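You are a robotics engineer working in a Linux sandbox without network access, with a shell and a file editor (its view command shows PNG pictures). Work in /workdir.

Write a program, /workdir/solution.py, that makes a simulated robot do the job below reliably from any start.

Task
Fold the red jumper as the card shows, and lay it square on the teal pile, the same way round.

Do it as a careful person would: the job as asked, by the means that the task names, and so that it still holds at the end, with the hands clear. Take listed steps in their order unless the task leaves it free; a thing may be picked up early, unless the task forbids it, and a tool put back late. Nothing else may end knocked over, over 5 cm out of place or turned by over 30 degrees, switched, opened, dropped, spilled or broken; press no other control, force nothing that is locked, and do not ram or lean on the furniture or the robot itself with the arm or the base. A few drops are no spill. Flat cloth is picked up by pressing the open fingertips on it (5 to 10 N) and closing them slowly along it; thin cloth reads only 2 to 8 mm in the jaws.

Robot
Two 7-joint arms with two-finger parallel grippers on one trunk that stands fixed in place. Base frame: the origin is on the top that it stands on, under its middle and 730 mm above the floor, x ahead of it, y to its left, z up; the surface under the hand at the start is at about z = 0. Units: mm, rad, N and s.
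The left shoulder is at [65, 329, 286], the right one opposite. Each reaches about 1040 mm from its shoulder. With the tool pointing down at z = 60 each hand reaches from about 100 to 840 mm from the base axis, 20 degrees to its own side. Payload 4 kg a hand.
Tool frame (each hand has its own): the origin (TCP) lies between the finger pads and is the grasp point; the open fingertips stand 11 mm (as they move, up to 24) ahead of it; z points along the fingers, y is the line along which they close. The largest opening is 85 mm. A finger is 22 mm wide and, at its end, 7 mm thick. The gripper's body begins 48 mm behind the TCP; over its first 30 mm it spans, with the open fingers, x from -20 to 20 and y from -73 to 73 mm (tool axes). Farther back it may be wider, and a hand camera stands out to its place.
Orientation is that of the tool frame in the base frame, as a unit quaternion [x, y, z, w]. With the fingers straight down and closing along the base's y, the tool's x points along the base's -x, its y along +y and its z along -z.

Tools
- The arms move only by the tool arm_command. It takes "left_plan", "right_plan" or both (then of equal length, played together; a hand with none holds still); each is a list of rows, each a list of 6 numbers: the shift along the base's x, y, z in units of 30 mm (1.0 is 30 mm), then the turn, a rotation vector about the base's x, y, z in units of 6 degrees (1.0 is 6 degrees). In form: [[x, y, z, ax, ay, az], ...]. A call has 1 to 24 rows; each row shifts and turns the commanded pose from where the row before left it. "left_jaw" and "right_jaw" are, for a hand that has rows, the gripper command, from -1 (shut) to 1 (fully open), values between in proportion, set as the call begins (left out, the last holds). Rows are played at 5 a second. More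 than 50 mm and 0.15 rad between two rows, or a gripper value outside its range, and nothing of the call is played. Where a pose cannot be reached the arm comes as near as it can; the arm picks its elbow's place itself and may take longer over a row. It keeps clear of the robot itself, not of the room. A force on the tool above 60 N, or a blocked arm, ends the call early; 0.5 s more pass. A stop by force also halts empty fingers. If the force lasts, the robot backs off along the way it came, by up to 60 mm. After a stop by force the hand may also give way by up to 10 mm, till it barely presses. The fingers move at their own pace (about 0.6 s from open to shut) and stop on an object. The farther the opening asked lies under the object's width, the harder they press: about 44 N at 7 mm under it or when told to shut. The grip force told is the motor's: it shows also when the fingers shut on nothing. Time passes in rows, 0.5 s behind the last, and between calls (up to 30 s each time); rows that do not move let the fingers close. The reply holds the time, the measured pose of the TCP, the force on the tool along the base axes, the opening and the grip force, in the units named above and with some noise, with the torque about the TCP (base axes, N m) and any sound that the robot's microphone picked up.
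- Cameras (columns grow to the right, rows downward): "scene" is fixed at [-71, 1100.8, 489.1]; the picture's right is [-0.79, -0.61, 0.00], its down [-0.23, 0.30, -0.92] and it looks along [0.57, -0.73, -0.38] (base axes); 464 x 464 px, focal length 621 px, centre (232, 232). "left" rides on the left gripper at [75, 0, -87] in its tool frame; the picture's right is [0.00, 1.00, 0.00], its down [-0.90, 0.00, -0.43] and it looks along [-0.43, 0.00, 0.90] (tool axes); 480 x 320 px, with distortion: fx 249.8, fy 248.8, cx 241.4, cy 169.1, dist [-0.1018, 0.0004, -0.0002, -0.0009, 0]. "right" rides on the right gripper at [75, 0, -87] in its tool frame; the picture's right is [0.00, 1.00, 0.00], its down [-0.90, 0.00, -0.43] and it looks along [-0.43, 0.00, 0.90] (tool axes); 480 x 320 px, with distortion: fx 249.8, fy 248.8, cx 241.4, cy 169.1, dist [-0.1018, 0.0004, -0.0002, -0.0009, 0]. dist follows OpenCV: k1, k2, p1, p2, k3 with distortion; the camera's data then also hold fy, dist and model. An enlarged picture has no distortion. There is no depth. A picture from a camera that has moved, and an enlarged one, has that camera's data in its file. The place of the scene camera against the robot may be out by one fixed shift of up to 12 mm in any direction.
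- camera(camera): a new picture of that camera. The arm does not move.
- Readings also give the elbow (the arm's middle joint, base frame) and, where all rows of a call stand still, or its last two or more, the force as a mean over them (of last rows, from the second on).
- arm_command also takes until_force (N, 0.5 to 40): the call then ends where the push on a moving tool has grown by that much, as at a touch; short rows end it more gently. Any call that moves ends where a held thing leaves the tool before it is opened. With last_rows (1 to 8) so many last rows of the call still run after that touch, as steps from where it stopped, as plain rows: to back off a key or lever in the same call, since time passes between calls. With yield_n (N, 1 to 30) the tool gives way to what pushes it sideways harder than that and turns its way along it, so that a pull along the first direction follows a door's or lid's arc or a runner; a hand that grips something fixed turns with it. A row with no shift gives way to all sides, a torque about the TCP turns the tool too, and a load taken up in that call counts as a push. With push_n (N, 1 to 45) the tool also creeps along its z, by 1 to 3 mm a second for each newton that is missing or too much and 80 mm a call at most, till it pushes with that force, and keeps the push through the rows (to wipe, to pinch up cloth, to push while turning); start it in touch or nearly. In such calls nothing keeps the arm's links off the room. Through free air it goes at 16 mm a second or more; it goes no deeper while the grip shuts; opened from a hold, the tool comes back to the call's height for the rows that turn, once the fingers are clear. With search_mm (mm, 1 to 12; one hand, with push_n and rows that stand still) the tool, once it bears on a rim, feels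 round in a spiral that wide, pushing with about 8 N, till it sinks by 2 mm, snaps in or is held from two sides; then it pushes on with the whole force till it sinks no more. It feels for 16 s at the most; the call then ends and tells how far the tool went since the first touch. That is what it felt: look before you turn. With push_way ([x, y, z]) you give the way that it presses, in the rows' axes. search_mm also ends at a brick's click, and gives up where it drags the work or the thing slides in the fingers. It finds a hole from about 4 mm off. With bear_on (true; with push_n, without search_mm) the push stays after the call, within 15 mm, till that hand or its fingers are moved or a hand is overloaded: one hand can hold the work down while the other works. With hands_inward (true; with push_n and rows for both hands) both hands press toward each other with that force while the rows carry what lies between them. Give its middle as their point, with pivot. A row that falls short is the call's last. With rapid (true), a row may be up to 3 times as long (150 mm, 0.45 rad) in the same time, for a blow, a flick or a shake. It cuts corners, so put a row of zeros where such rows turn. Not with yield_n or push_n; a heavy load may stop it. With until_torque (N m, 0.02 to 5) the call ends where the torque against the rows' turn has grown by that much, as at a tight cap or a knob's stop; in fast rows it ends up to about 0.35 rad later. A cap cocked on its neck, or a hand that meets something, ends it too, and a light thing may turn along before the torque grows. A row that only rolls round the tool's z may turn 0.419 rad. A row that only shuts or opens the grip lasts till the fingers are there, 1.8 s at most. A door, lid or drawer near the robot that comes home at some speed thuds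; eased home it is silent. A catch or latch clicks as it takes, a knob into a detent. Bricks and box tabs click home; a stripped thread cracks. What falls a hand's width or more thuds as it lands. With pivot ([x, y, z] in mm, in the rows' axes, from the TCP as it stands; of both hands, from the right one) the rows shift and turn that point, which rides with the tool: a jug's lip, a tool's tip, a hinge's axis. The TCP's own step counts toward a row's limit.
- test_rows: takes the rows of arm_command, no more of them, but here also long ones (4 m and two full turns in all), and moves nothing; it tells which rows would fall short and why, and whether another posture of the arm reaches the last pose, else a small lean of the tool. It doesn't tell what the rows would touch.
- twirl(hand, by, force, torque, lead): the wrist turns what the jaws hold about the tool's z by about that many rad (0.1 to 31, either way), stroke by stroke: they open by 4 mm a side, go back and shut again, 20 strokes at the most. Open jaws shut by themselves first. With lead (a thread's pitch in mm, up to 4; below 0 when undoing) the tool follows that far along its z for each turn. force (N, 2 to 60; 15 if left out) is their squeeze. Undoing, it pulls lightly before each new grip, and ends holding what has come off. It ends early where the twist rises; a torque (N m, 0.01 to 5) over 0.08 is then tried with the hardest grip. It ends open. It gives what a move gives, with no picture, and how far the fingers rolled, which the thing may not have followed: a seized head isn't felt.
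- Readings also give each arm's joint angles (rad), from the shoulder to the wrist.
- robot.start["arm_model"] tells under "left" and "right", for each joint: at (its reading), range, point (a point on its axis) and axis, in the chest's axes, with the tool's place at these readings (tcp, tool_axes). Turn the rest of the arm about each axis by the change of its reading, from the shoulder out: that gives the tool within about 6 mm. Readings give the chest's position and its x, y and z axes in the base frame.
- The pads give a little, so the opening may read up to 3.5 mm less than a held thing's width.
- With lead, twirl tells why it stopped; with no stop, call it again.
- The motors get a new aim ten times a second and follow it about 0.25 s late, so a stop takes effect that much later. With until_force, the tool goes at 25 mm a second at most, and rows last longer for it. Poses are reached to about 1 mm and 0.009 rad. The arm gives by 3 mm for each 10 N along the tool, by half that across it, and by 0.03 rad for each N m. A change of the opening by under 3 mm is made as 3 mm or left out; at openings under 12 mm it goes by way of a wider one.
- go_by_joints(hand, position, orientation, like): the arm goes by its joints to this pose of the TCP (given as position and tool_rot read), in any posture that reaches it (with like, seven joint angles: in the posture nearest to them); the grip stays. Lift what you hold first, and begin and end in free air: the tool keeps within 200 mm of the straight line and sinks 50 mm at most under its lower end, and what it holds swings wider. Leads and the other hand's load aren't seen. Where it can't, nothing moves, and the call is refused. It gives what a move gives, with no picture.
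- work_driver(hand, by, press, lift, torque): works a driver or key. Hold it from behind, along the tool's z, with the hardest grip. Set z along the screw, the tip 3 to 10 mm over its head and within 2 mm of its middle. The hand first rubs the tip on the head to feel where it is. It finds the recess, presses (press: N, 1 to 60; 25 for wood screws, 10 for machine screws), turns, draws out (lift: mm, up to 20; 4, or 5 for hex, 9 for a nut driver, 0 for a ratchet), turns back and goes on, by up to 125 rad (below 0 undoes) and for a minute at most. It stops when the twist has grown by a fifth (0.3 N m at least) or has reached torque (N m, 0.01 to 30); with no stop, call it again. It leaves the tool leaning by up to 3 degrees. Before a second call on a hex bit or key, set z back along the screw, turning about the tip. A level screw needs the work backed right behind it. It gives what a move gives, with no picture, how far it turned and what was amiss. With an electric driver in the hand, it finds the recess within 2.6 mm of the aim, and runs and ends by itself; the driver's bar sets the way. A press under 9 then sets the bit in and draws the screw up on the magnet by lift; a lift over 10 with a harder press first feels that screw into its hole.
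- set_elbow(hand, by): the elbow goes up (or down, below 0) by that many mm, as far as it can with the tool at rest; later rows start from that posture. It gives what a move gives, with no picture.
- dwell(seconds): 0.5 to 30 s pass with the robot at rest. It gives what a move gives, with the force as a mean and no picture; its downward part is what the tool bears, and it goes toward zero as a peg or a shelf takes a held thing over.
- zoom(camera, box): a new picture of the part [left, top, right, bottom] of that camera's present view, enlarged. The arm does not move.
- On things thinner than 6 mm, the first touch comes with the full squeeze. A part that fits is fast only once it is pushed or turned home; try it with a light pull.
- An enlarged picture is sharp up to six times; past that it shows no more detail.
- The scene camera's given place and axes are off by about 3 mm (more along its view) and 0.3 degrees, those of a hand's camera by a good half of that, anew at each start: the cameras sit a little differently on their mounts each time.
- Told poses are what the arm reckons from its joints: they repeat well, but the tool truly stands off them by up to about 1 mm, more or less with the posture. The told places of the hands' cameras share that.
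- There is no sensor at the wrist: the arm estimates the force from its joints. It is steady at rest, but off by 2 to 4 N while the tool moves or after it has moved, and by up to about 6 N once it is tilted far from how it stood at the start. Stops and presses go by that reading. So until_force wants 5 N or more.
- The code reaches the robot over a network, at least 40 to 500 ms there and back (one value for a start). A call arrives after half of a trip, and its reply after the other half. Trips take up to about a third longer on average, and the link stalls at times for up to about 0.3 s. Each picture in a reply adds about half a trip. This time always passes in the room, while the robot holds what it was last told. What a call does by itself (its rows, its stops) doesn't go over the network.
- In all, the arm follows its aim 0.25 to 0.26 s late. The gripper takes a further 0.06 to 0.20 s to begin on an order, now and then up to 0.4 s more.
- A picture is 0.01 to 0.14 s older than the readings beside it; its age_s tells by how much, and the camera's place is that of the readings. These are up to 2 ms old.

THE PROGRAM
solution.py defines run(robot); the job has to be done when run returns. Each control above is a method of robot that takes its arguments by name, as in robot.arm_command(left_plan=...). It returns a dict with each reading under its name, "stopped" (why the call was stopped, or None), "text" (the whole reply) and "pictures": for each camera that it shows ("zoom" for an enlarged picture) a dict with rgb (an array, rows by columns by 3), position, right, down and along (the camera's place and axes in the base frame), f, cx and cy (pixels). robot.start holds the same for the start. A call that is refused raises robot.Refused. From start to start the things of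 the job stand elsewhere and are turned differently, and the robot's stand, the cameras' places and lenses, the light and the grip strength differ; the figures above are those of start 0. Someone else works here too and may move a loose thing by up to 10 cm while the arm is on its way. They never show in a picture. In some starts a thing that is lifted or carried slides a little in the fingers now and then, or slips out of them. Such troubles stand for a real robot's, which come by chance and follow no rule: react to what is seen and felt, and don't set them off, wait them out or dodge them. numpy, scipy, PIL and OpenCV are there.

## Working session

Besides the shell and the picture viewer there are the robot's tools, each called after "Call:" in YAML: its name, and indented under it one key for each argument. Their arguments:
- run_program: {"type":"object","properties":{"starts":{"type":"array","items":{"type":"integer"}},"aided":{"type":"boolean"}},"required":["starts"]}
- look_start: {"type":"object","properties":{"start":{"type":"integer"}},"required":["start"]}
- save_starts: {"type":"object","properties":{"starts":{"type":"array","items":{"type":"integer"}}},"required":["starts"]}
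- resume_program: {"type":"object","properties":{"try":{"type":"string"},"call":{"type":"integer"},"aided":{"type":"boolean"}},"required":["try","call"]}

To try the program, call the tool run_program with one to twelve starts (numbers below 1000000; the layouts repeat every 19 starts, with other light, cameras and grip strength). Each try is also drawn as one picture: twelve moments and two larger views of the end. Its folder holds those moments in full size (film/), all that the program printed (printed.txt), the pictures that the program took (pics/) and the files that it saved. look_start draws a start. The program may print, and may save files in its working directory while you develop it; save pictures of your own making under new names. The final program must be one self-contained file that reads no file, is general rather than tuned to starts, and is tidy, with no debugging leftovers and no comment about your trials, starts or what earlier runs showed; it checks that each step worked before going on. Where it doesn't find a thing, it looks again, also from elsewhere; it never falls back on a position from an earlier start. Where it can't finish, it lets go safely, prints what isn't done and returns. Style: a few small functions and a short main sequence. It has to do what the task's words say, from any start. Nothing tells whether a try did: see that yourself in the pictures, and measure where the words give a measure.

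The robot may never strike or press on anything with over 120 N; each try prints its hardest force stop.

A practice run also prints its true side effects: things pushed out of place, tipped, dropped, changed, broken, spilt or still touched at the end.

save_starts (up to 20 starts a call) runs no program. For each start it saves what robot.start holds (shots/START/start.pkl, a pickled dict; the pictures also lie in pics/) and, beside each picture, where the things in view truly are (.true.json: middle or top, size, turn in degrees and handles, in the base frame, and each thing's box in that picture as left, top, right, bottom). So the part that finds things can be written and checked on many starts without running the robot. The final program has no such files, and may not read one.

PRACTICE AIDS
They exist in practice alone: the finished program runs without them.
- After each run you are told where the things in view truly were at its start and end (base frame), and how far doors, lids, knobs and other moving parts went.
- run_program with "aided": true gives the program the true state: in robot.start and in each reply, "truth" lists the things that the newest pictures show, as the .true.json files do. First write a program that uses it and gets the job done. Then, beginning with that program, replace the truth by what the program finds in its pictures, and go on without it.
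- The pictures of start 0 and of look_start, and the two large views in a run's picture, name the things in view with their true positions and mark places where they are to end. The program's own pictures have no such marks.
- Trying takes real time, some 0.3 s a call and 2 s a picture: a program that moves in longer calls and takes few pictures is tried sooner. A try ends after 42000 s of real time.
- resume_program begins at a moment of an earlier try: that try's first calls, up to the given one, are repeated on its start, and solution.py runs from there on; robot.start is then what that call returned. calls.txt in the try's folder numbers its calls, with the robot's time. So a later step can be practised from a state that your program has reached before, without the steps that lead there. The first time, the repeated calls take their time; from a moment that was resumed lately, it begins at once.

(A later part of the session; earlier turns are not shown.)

```bash
cd /workdir && ls && cat build.sh && wc -l src/* && cat src/v.py && cat src/a_motion.py
```

```text
__pycache__
build.sh
core.py
kin.py
lib.py
lib2.py
my
old
pics
runs
shots
solution.py
src
start0
vis.py
#!/bin/sh
cd /workdir; cat src/a_motion.py src/b_vision.py > core.py; cat src/a_motion.py src/b_vision.py src/c_hands.py src/d_steps.py src/z_dev.py src/v.py > solution.py
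  339 src/a_motion.py
  133 src/b_vision.py
   89 src/c_hands.py
  402 src/d_steps.py
    2 src/v.py
   37 src/x_air.py
   27 src/x_elbow.py
   51 src/z_dev.py
 1080 total
V=dict(end=285,taut=2.6,drop=0,comb=20,land=24,bite=36,apart=66,corner=16,lag=11,down=-111,more=0,roll=-45,out_z=61,out_roll=-12,line=12,draw_u=25,draw_z=56.5,pat_u=-55,pat_z=59)
if START//19%2: V.update(end=255)
"""Folds the red jumper as the card shows and lays it on the teal pile.

Lengths are in mm and angles in degrees. A pose is that of the shut fingertips:
x, y, z, the heading of the hand's camera, and how far the tool points off the
vertical along x and y. On the jumper, u runs from the neck to the hem and v to
the robot's left.
"""
import cv2
import numpy as np
from scipy.spatial.transform import Rotation, Slerp

HANDS = ('left', 'right')
SIDE = {'left': 1, 'right': -1}
OTHER = {'left': 'right', 'right': 'left'}

UPPER_ARM, FOREARM, HAND, TIP = 421, 314, 334, 24
CARD_HALF, CARD_HEIGHT, CARD_SLOPE = 210, 265, 0.5
CARD_TO_WALL, CARD_TO_CORNER, SHELF_DEPTH, SHELF_HEIGHT = 223, 1180, 250, 608
NEAREST, FARTHEST, MOST_BEND = 256, 722, 1.94


class Trouble(Exception):
    """A step did not work."""


class Knock(Exception):
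    """A hand has met something hard, so the room is not as it seemed."""


# ---------------------------------------------------------------- geometry

def unit(angle):
    return np.array([np.cos(np.radians(angle)), np.sin(np.radians(angle))])


def bearing(vector):
    return np.degrees(np.arctan2(vector[1], vector[0]))


def wrap(angle, period=360):
    return (angle + period / 2) % period - period / 2


def length(vectors):
    return np.linalg.norm(vectors, axis=-1, keepdims=True)


class Frame:
    """Axes u, v on the table."""

    def __init__(self, origin, angle):
        self.origin, self.angle = np.array(origin, float), angle
        self.u, self.v = unit(angle), unit(angle + 90)

    def at(self, u, v):
        return self.origin + u * self.u + v * self.v

    def local(self, points):
        return (points - self.origin) @ np.array([self.u, self.v]).T


def pose(xy, z, heading, lean=(0, 0)):
    return np.array([*xy, z, heading, *lean], float)


def shifted(p, xy=(0, 0), z=0):
    return p + pose(xy, z, 0)


def rotation(p):
    lean = np.stack([p[..., 5], -p[..., 4], 0 * p[..., 4]], -1)
    turn = Rotation.from_rotvec(p[..., 3:4] * [0, 0, 1], degrees=True)
    return Rotation.from_rotvec(lean, degrees=True) * turn * Rotation.from_quat([1, 0, 0, 0])


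def shoulder(hand):
    return np.array([60, 330 * SIDE[hand], 286.0])


def wrist_at(p):
    return p[..., :3] - rotation(p).apply([0, 0, HAND])


def hand_parts(path, wrist):
    """The middles of the gripper's body and of its camera."""
    body = path[:, :3] + (wrist - path[:, :3]) / 3
    return body, body + 75 * np.c_[unit(path[:, 3]).T, 0 * path[:, 3]]


def drawn_back(width):
    """How far the open fingertips stand behind the shut ones."""
    return np.interp(width, [0, 20, 40, 60, 85], [0, 0.4, 2.1, 5.6, 13])


def elbow_at(hand, wrist, swing):
    """Where the elbow is when it is swung outward by that angle from its highest place."""
    reach = length(wrist - shoulder(hand))
    along = (wrist - shoulder(hand)) / reach
    out = np.cross([0, 0, 1], along)
    out /= length(out)
    foot = (UPPER_ARM ** 2 - FOREARM ** 2 + reach ** 2) / (2 * reach)
    radius = np.sqrt(np.maximum(UPPER_ARM ** 2 - foot ** 2, 1))
    up, aside = unit(swing)
    return shoulder(hand) + foot * along + radius * (up * np.cross(along, out) + aside * SIDE[hand] * out)


def joint_angles(hand, wrist, turn, swing):
    elbow = elbow_at(hand, wrist, swing)
    upper = elbow - shoulder(hand)
    ahead = np.sign(upper[:2] @ (wrist - shoulder(hand))[:2])
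    j1, j2 = np.radians(bearing(ahead * upper)), ahead * np.arccos(upper[2] / UPPER_ARM)
    link = Rotation.from_euler('ZY', [j1, j2])
    fore = link.inv().apply(wrist - elbow)
    j3, j4 = np.radians(bearing(fore)), np.arccos(fore[2] / length(fore)[0])
    link = link * Rotation.from_euler('ZY', [j3, j4])
    j5, j6, j7 = (link.inv() * turn).as_euler('ZYZ')
    k = SIDE[hand]
    return np.array([-k * j1, j2, k * j3, j4, k * j5, j6, k * wrap(j7 - np.pi, 2 * np.pi)])


def drifting(hand, wrists, turns, swing):
    """The swings of the elbow along a path on which the arm moves its joints as little as it can."""
    swings = [swing]
    for i in range(1, len(wrists)):
        before = joint_angles(hand, wrists[i - 1], turns[i - 1], swings[-1])
        same, more = (wrap(joint_angles(hand, wrists[i], turns[i], swings[-1] + a) - before, np.pi) for a in (0, 1))
        swings.append(swings[-1] - np.clip((more - same) @ same / ((more - same) @ (more - same)), -6, 6))
    return np.array(swings)[:, None]


# ---------------------------------------------------------------- moving

class Arms:
    """Moves the hands along paths and keeps wrists and elbows clear of the room."""

    def __init__(self, robot):
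        self.robot, self.state = robot, robot.start
        self.card = None
        self.heading, self.sunk = {}, dict.fromkeys(HANDS, 0)
        for hand in HANDS:
            azimuth = bearing(np.array(self.state[hand + '_position']) - shoulder(hand))
            self.heading[hand] = azimuth - SIDE[hand] * np.degrees(self.state[hand + '_joint angles'][6])

    @property
    def wall(self):
        return self.card[0] + CARD_TO_WALL

    def pose(self, hand):
        tool = Rotation.from_quat(self.state[hand + '_tool_rot'])
        axis = tool.apply([0, 0, 1])
        lean = unit(bearing(axis)) * np.degrees(np.arccos(np.clip(-axis[2], -1, 1)))
        upright = Rotation.from_rotvec([-lean[1], lean[0], 0], degrees=True) * tool
        heading = self.heading[hand] + wrap(bearing(upright.apply([1, 0, 0])) - self.heading[hand])
        return np.array([*(self.state[hand + '_position'] + TIP * axis + self.sunk[hand]), heading, *lean])

    def width(self, hand):
        return self.state[hand + '_width']

    def overlap(self, points, radius):
        """How far, along x, balls at these points reach into the wall, its shelf or the card."""
        x, y, z = (points + [radius, 0, 0]).T
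        shelf = np.minimum(x - (self.wall - SHELF_DEPTH), 3 * (z + radius - SHELF_HEIGHT))
        card = np.min([x + radius / 4 - self.card[0] - CARD_SLOPE * np.minimum(z, CARD_HEIGHT),
                       2 * (CARD_HEIGHT + radius - z), 2 * (CARD_HALF + radius - abs(y - self.card[1]))], 0)
        return np.max([x - self.wall, shelf, card, 0 * x], 0)

    def swing(self, hand):
        """By how much the elbow is swung outward now."""
        elbows = elbow_at(hand, wrist_at(self.pose(hand)), np.arange(-90, 91)[:, None])
        return np.argmin(length(elbows - self.state[hand + '_elbow'])) - 90

    def elbow_overlap(self, hand, wrists, swing):
        """How far, for each place of the wrist, the elbow reaches into the shelf and into the side wall."""
        x, y, z = elbow_at(hand, wrists, swing).T
        gap = np.hypot(np.maximum(self.wall - SHELF_DEPTH - x, 0), np.maximum(SHELF_HEIGHT - z, 0))
        return np.maximum([85 - gap, self.card[1] - CARD_TO_CORNER + 133 - y], 0)

    def elbow_fault(self, hand, wrists, swings, margin):
        return max(self.elbow_overlap(hand, wrists, swings + off).max() for off in (-margin, 0, margin))

    def swing_elbow(self, hand, swing):
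        """Lifts or lowers the elbow toward that swing, as far as that goes without passing over the top."""
        wrist, now = wrist_at(self.pose(hand)), self.swing(hand)
        aim = np.sign(now) * max(swing * np.sign(now), 12)
        if abs(aim - now) > 4 and (swing * now > 0 or abs(now) > 12):
            by = elbow_at(hand, wrist, aim)[2] - elbow_at(hand, wrist, now)[2]
            self.state = self.robot.set_elbow(hand=hand, by=float(by))

    def mind_elbow(self, hand, wrists, turns):
        """Swings the elbow, inward if it can, out of the way of what it would meet along this path."""
        now, p = self.swing(hand), self.pose(hand)
        drift = drifting(hand, wrists, turns, now) - now
        free = p[2] > 45 and length(p[:3] - self.pose(OTHER[hand])[:3])[0] > 150

        def cost(a):
            on_way = self.elbow_overlap(hand, wrists[0], np.linspace(now, a, 12)[:, None]).max(0)
            outward = (a + drift.max() > (-3 if a == now else -9)) * self.elbow_fault(hand, wrists, 10, 12)
            return (self.elbow_fault(hand, wrists, a + drift, 4 if a == now else 9) + outward / 4
                    + 3 * max(on_way.max() - max(on_way[0], 8), 0) + abs(a - now) / 15)
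        swing = min([now] + [a for a in range(-51, 82, 3) if abs(a) > 10 and (free or a * now > 0)], key=cost)
        if swing != now: say('    elbow', hand, now, '->', swing, wrists[-1].round(), 'drift', drift[-1].round())  # dev
        self.swing_elbow(hand, swing)
        if free and self.swing(hand) * swing <= 0 and abs(self.swing(hand) - swing) > 6:
            self.go_by_joints(hand, p, np.clip(swing, -12, 12))
            self.swing_elbow(hand, swing)
        if abs(self.swing(hand) - swing) > 6: say('    elbow got', self.swing(hand))  # dev

    def safe_rows(self, hand, wrists, turns):
        """How many rows can be played before the elbow has to be seen to again."""
        drift = drifting(hand, wrists[:7], turns[:7], -30) + 30
        return max([2] + [n for n in range(3, 7) if not self.elbow_fault(hand, wrists[:n + 1], drift[:n + 1] - 30, 6)])

    def wrist_push(self, hand, paths, wrists):
        """The shift that takes the wrist into reach, and it and the camera away from all that they could meet."""
        tips, wrist = paths[hand][:, :3], wrists[hand]
        (body, camera), (other_body, other_camera) = (hand_parts(paths[h], wrists[h]) for h in (hand, OTHER[hand]))
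        reach = length(wrist - shoulder(hand))
        push = (wrist - shoulder(hand)) / reach * (np.clip(reach, NEAREST, FARTHEST) - reach)
        forearm = (wrist - elbow_at(hand, wrist, 0)) / FOREARM
        inward, outward = (2 * self.elbow_overlap(hand, wrist, swing)[0] for swing in (-22, 22))
        can_retreat = np.clip((reach[:, 0] - NEAREST - 20) / 40, 0, 1)
        knuckles = [tips + 0.22 * (wrist - tips) + 48 * k * np.c_[unit(paths[hand][:, 3] + 90).T, 0 * reach] for k in (-1, 1)]
        push[:, 0] -= np.max([self.overlap(wrist - back * forearm, room) for back, room in ((0, 68), (80, 52), (160, 56))]
                             + [4 * self.overlap(knuckle, 14) for knuckle in knuckles]
                             + [3 * self.overlap(camera, 26), inward * can_retreat], 0)
        push[:, 1] -= SIDE[hand] * np.minimum(inward, outward) * (1 - can_retreat)
        for h, part, room in ((hand, 0.4, 130), (OTHER[hand], 0.4, 135), (OTHER[hand], 1, 175)):
            off = (tips + part * (wrist - tips) - shoulder(h)) * [1, 1, 0]
            push[:, :1] += np.maximum(room - length(off), 0) / part
        bend = np.arccos(np.clip((forearm * (tips - wrist)).sum(1, keepdims=True) / HAND, -1, 1))
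        push -= forearm * 150 * np.maximum(bend - MOST_BEND, 0)
        for off, room in ((wrist - wrists[OTHER[hand]], 175), (camera - other_body, 88), (body - other_camera, 88)):
            push += off / length(off) * np.maximum(room - length(off), 0) * 88 / room
        return push

    def eased(self, paths):
        """The tool's turns along the paths, leant no more than the wrists need."""
        count = len(next(iter(paths.values())))
        both = {h: paths.get(h, np.tile(self.pose(h), (count, 1))) for h in HANDS}
        wanted = {h: -rotation(both[h]).apply([0, 0, 1]) for h in HANDS}
        wrist = {h: both[h][:, :3] + HAND * wanted[h] for h in HANDS}
        for _ in range(150):
            for h, path in paths.items():
                back = wrist[h] + 0.6 * self.wrist_push(h, both, wrist) - path[:, :3]
                wrist[h][1:] = (path[:, :3] + HAND * back / length(back))[1:]
        turns = {}
        for h, path in paths.items():
            back = (wrist[h] - path[:, :3]) / HAND
            least = np.c_[np.cross(wanted[h], back), 1 + (wanted[h] * back).sum(1)]
            turns[h] = Rotation.from_quat(least) * rotation(path)
        return turns

    def leant(self, hand, p):
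        """The pose, leant across the fingers where that brings it into reach and leaves both tips level."""
        def cost(q):
            reach = length(wrist_at(q) - shoulder(hand))[0]
            return abs(reach - np.clip(reach, NEAREST, FARTHEST)) + 2 * length(q - p)[0]
        return min((p + pose((0, 0), 0, 0, a * unit(p[3])) for a in range(-28, 29)), key=cost)

    def touching(self, goals, width, press):
        """The goals at the height where the lowest fingertip is that far into the table."""
        turns = self.eased({h: np.array([shifted(g, z=-press - g[2])] * 2) for h, g in goals.items()})
        corners = [[x, y * (width / 2 + 7), -drawn_back(width)] for x in (-11, 11) for y in (-1, 1)]
        return {h: pose(g[:2], -press - turns[h][1].apply(corners)[:, 2].min(), g[3], g[4:]) for h, g in goals.items()}

    def rows(self, goals, step, turn):
        """Places and turns of the tool, one for each row, through the goals."""
        knots = len(next(iter(goals.values())))
        fine = np.linspace(0, knots, 24 * knots + 1)
        paths = {h: np.array([np.interp(fine, range(knots + 1), c) for c in np.vstack([self.pose(h), g]).T]).T
                 for h, g in goals.items()}
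        for h, path in paths.items():
            out = path[1:, :3] - shoulder(h)
            path[1:, :2] -= (out / length(out) * np.maximum(length(out) - (FARTHEST + HAND - 6), 0))[:, :2]
        turns = self.eased(paths)
        places = {h: paths[h][:, :3] - turns[h].apply([0, 0, TIP]) for h in paths}
        cost = [length(np.diff(places[h], axis=0))[:, 0] / step for h in paths]
        cost += [np.degrees((turns[h][1:] * turns[h][:-1].inv()).magnitude()) / turn for h in paths]
        clock = np.r_[0, np.cumsum(np.max(cost, 0) + 1e-6)]
        stops = clock[::24]
        ticks = np.concatenate([[0]] + [np.linspace(a, b, int(np.ceil(b - a)) + 1)[1:] for a, b in zip(stops, stops[1:])])
        return {h: (np.array([np.interp(ticks, clock, c) for c in places[h].T]).T,
                    Slerp(clock, turns[h])(np.minimum(ticks, clock[-1]))) for h in paths}

    def move(self, goals, jaw=None, step=48, turn=8, pressing=False):
        """Takes each hand in goals through its pose or list of poses, both in step."""
        goals = {h: np.reshape(g, (-1, 6)) for h, g in goals.items()}
        rows = self.rows(goals, step, turn)
        count = len(next(iter(rows.values()))[0]) - 1
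        wrists = {h: places - turns.apply([0, 0, HAND - TIP]) for h, (places, turns) in rows.items()}
        tight = [h for h in rows if any(self.elbow_fault(h, wrists[h], a, 12) for a in (10, self.swing(h)))]
        last = 0
        while last < count:
            call, first = {}, last
            size = min([24] + [self.safe_rows(h, wrists[h][first:], rows[h][1][first:]) for h in tight])
            last = first + -((first - count) // -((first - count) // size))
            for h in tight:
                self.mind_elbow(h, wrists[h][first:last + 3], rows[h][1][first:last + 3])
            for h, (places, turns) in rows.items():
                spins = (turns[first + 1:last + 1] * turns[first:last].inv()).as_rotvec(degrees=True)
                call[h + '_plan'] = np.c_[np.diff(places[first:last + 1], axis=0) / 30, spins / 6].tolist()
                if jaw is not None:
                    call[h + '_jaw'] = jaw / 42.5 - 1
            self.state = self.robot.arm_command(**call)
            for h, (places, turns) in rows.items():
                self.sunk[h] = (places[last] - self.state[h + '_position']) * (pressing and not self.state['stopped'])
                for aim in turns[first + 1:last + 1].apply([1, 0, 0]):
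                    self.heading[h] += wrap(bearing(aim) - self.heading[h])
            if 'force' in (self.state['stopped'] or ''):
                raise Knock('a hand met something hard')
            miss = max(length(places[last] - self.state[h + '_position'])[0] for h, (places, _) in rows.items())
            if miss > 30:
                raise Trouble(f"a move ended {miss:.0f} mm short ({self.state['stopped'] or 'out of reach'})")

    def hold(self, hands, jaw):
        self.move({h: self.pose(h) for h in hands}, jaw)

    def go_by_joints(self, hand, p, swing):
        try:
            self.state = self.robot.go_by_joints(hand=hand, position=self.state[hand + '_position'],
                                                 orientation=rotation(p).as_quat().tolist(),
                                                 like=joint_angles(hand, wrist_at(p), rotation(p), swing).tolist())
            self.heading[hand] = p[3]
        except self.robot.Refused:
            return

    def unwind(self, hand, heading=None):
        """Brings a free arm into its plain posture, elbow up as far as there is room, and turns the hand."""
        p = self.pose(hand)
        p[3] = p[3] if heading is None else heading
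        swing = min(range(0, -37, -3), key=lambda a: self.elbow_fault(hand, wrist_at(p)[None], a, 9))
        self.swing_elbow(hand, swing)
        if abs(joint_angles(hand, wrist_at(p), rotation(p), swing) - self.state[hand + '_joint angles']).max() > 0.45:
            self.go_by_joints(hand, p, swing)
        if abs(self.heading[hand] - p[3]) > 30:
            self.move({hand: p})

    def picture(self, camera):
        return self.robot.camera(camera=camera)['pictures'][camera]
```

```bash
cd /workdir && cat src/b_vision.py
```

```text
# ---------------------------------------------------------------- seeing

RED, TEAL, PILE_HEIGHT = 0.17, -0.08, 51
BODY_LENGTH, SHOULDER_OUT = 355, 152
FOLD_AT_SHOULDER, FOLD_AT_HEM = 94, 76
GRID = np.stack(np.meshgrid(np.arange(0, 780, 2.0), np.arange(-640, 900, 2.0), indexing='ij'), -1)


def project(picture, points):
    off = points - np.array(picture['position'])
    depth = np.maximum(off @ picture['along'], 1e-3)
    x, y = off @ picture['right'] / depth, off @ picture['down'] / depth
    k1, k2, p1, p2, k3 = picture.get('dist', np.zeros(5))
    r = np.minimum(x * x + y * y, 2.5)
    gain = 1 + r * (k1 + r * (k2 + r * k3))
    x, y = x * gain + 2 * p1 * x * y + p2 * (r + 2 * x * x), y * gain + p1 * (r + 2 * y * y) + 2 * p2 * x * y
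    return picture['cx'] + picture['f'] * x, picture['cy'] + picture.get('fy', picture['f']) * y


def redness(picture):
    """Above zero on red cloth and below it on teal, whatever the light."""
    rgb = cv2.GaussianBlur(picture['rgb'].astype(np.float32), (0, 0), 0.7)
    rgb *= 150 / np.percentile(rgb[:190].reshape(-1, 3), 60, axis=0)
    return (rgb[..., 0] - rgb[..., 1]) / (rgb.sum(-1) + 25)


def sample(picture, image, xy, z):
    """The image's values at a grid of places; 0 where they are out of view."""
    points = np.dstack([xy, np.broadcast_to(z, xy.shape[:2])])
    column, row = (a.astype(np.float32) for a in project(picture, points))
    return cv2.remap(image, column, row, cv2.INTER_LINEAR)


def largest_patch(mask, gap=3, link=1):
    """The table points of the largest part of a mask on GRID, its gaps filled and near pieces counted in."""
    mask = cv2.morphologyEx(mask.astype(np.uint8), cv2.MORPH_CLOSE, np.ones((gap, gap), np.uint8))
    mask = cv2.medianBlur(mask, 3)
    count, labels, stats, _ = cv2.connectedComponentsWithStats(cv2.dilate(mask, np.ones((link, link), np.uint8)))
    return GRID[labels * mask == 1 + np.argmax(stats[1:, 4])] if count > 1 else np.empty((0, 2))


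def find_card(picture, near=None):
    """The middle of the card's foot, from its four red figures; None if they don't show."""
    feet = GRID[120::2, 320::2]
    figures = [(y, z) for y in (-108, -92, 92, 108) for z in (93, 113, 180, 215)]
    blanks = [(y, z) for y in (-160, -45, 0, 45, 160) for z in (103, 160)] + [(y, z) for y in (-100, 100) for z in (60, 143)]
    red = np.clip(redness(picture) / 0.12, 0, 1).astype(np.float32)
    on, off = (np.mean([sample(picture, red, feet + [CARD_SLOPE * z, y], z) for y, z in spots], 0)
               for spots in (figures, blanks))
    score = cv2.GaussianBlur(on - off, (0, 0), 1.5)
    if near is not None:
        score[length(feet - near)[..., 0] > 115] = 0
    return feet[np.unravel_index(np.argmax(score), score.shape)] if score.max() > 0.25 else None


def find_pile(picture):
    """The frame of the teal pile seen from above, u toward its collar; None if it is not all in view."""
    red = sample(picture, redness(picture), GRID, PILE_HEIGHT - 6)
    teal = largest_patch(red < TEAL, 15)
    if len(teal) < 100:
        return None
    centre, size, angle = cv2.minAreaRect(teal.astype(np.float32))
    if not 165 < min(size) <= max(size) < 225:
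        return None
    frames = [Frame(centre, wrap(angle + turn + 2)) for turn in (0, 90, 180, 270)]
    inside = (abs(frames[0].local(GRID)) < 72).all(-1)
    band = GRID[inside & (red > 0.4 * np.median(red[inside]))]
    return min(frames, key=lambda f: f.local(band)[:, 0].mean() + f.local(band)[:, 0].std())


def find_band(picture, pile):
    """How far along the pile the upper line of the red jumper's band lies, and how it is turned."""
    red, local = sample(picture, redness(picture), GRID, 78), pile.local(GRID)
    collar = edge(pile.local(largest_patch(red > RED, 15)), 0, 1, -60, 60)
    inside = (abs(local[..., 1]) < 60) & (abs(local[..., 0] - collar + 85) < 45)
    band = local[inside & (red < 0.6 * np.median(red[inside]))]
    left, right = edge(band, 0, 1, 16, 56), edge(band, 0, 1, -56, -16)
    return (left + right) / 2, bearing([72, right - left])


def find_tip(points, direction):
    """The middle of the cloth's outermost tip in that direction."""
    if not len(points):
        raise Trouble('the red jumper is out of view')
    tip = points[np.argmax(points @ unit(direction))]
    return points[length(points - tip)[:, 0] < 40].mean(0)


def edge(points, axis, sign, low, high):
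    """The cloth's usual outer limit along one axis, between two values of the other."""
    across = points[:, 1 - axis]
    strips = [points[(across >= a) & (across < a + 4), axis] for a in np.arange(low, high, 4)]
    limits = [(sign * strip).max() for strip in strips if len(strip)]
    if not limits:
        raise Trouble('the jumper does not lie as it should')
    return sign * (np.median(limits) + 0.7)


def sides(points, u):
    """The left and the right edge of the jumper's body at u."""
    body = points[abs(points[:, 1]) < 185]
    return np.array([edge(body, 1, k, u - 8, u + 8) for k in (1, -1)])


def find_body(points):
    """The frame of the spread jumper, from its hem and its sides."""
    if len(points) < 1000:
        raise Trouble('the red jumper is out of view')
    body = Frame((0, np.median(points[points[:, 0] > points[:, 0].max() - 100, 1])), 0)
    back = np.array([-150, -120, -90, -60, -30])
    for _ in range(3):
        local = body.local(points)
        hem = edge(local, 0, 1, -70, 70)
        slope, v = np.polyfit(back, [sides(local, hem + b).mean() for b in back], 1)
        skew = (edge(local, 0, 1, v - 95, v - 35) - edge(local, 0, 1, v + 35, v + 95)) / 130
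        angle = body.angle + bearing([1, 0.6 * slope + 0.4 * skew])
        body = Frame(body.at(hem, v) - BODY_LENGTH * unit(angle), angle)
    return body


def find_cuff(points, k):
    """The middle of the end of the sleeve that lies out to side k, and the sleeve's direction."""
    root = np.array([96, 40 * k])
    sleeve = points[k * points[:, 1] > max(FOLD_AT_SHOULDER + 15, (k * points[:, 1]).max() - 70)] - root
    if len(sleeve) < 20:
        raise Trouble('the cuff was not found')
    end = sleeve[length(sleeve)[:, 0] > length(sleeve).max() - 45]
    along = end @ unit(bearing(end.mean(0)))
    reach = np.percentile(along, 97)
    direction = bearing(end[along > reach - 22].mean(0))
    return root + reach * unit(direction), direction
```

```bash
cd /workdir && cat src/c_hands.py
```

```text
# ---------------------------------------------------------------- handling and looking

def arc(start, end, rise, count=6):
    """Poses over an arch from one pose to another."""
    part = np.linspace(0, np.pi, count + 1)[1:, None]
    return start + (end - start) * (1 - np.cos(part)) / 2 + np.sin(part) * pose((0, 0), rise, 0)


def pinch(arms, grips, width, inward=(0, 0), press=0.5):
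    """Presses the open fingertips on the cloth and shuts them, the outer one sliding inward to the grip."""
    slide = np.array(inward) * width / 2
    if any(arms.overlap(g[:3], 22) for g in grips.values()):
        raise Trouble('the jumper lies too near to the wall or the card')
    for again in range(3):
        grips = {h: arms.leant(h, shifted(g, again * 3 * np.array(inward))) for h, g in grips.items()}
        down = arms.touching({h: shifted(g, -slide) for h, g in grips.items()}, width, press + again)
        arms.move({h: [shifted(g, z=np.clip(arms.pose(h)[2], 60, 150)), shifted(g, z=50)] for h, g in down.items()}, jaw=width)
        arms.move(down, step=25, pressing=True)
        log(arms, 'down')  # dev
        arms.move({h: [g, g] for h, g in arms.touching(grips, 0, press + again).items()}, jaw=0, step=20, pressing=True)
        log(arms, 'shut')  # dev
        grips = {h: g for h, g in grips.items() if arms.width(h) < 1.2}
        if not grips:
            return
        arms.hold(grips, width)
        arms.move({h: shifted(arms.pose(h), z=60) for h in grips})
    raise Trouble('the fingers did not catch the cloth')


def check_held(arms, hands):
    if any(arms.width(h) < 0.7 for h in hands):
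        raise Trouble('the jumper slipped out of the fingers')


def let_go(arms, hands, way, width=26):
    """Opens the fingers, strokes the edge flat along that way and lifts them."""
    log(arms, 'laid')  # dev
    arms.hold(hands, width)
    arms.move({h: [shifted(arms.pose(h), way, 9), shifted(arms.pose(h), way, 75)] for h in hands})


def put_down(arms):
    """Lowers whatever the hands hold, opens them and lifts them clear."""
    holding = [h for h in HANDS if 0.7 < arms.width(h) < 20]
    for goal, hands, jaw in ((lambda p: shifted(p, z=min(100 - p[2], 0)), holding, None), (lambda p: p, HANDS, 40),
                             (lambda p: shifted(p, (-15, 0), max(170 - p[2], 0)), HANDS, 40)):
        try:
            if hands:
                arms.move({h: goal(arms.pose(h)) for h in hands}, jaw)
        except (Trouble, Knock):
            continue


def aside(arms, hand, y):
    """A pose where the hand waits on its own side of the line y."""
    return pose((arms.wall - 320, max(y + 330 * SIDE[hand], arms.card[1] - 920)), 155, 45 * SIDE[hand])


def outward(hand, xy):
    """The heading that puts the camera on the hand's own side, as far as its wrist turns."""
    k = SIDE[hand]
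    return k * min(90, 138 + k * bearing(xy - shoulder(hand)[:2]))


def look(arms, y, level=8):
    """The table points that the jumper covers, each half seen by the hand above it."""
    ways = {}
    for h, k in SIDE.items():
        p, xy = arms.pose(h), np.array([min(arms.wall - 360, 350), y + 130 * k])
        back = (np.clip(p[0], xy[0] - 60, xy[0] + 40), y + k * max(k * (p[1] - y), 130))
        ways[h] = [shifted(p, z=max(100 - p[2], 0)), pose(back, max(p[2], 170), outward(h, xy)),
                   pose(xy, 380, outward(h, xy), (0, 6 * k))]
    for part in (slice(2), 2):
        arms.move({h: way[part] for h, way in ways.items()}, jaw=40)
        for h in HANDS:
            arms.unwind(h)
    log(arms, 'look')  # dev
    left, right = (sample(p, redness(p), GRID, level) for p in map(arms.picture, HANDS))
    show_truth(arms)  # dev
    arms.move({h: shifted(arms.pose(h), z=-210) for h in HANDS})
    return largest_patch(np.where(GRID[..., 1] > y, left, right) > RED)


def look_down(arms, xy):
    """A picture from straight above that place, taken with the left hand leant clear of the shelf."""
    arms.move({'left': pose(xy + [38, -50], 300, 90, (20, 12))})
    return arms.picture('left')
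```

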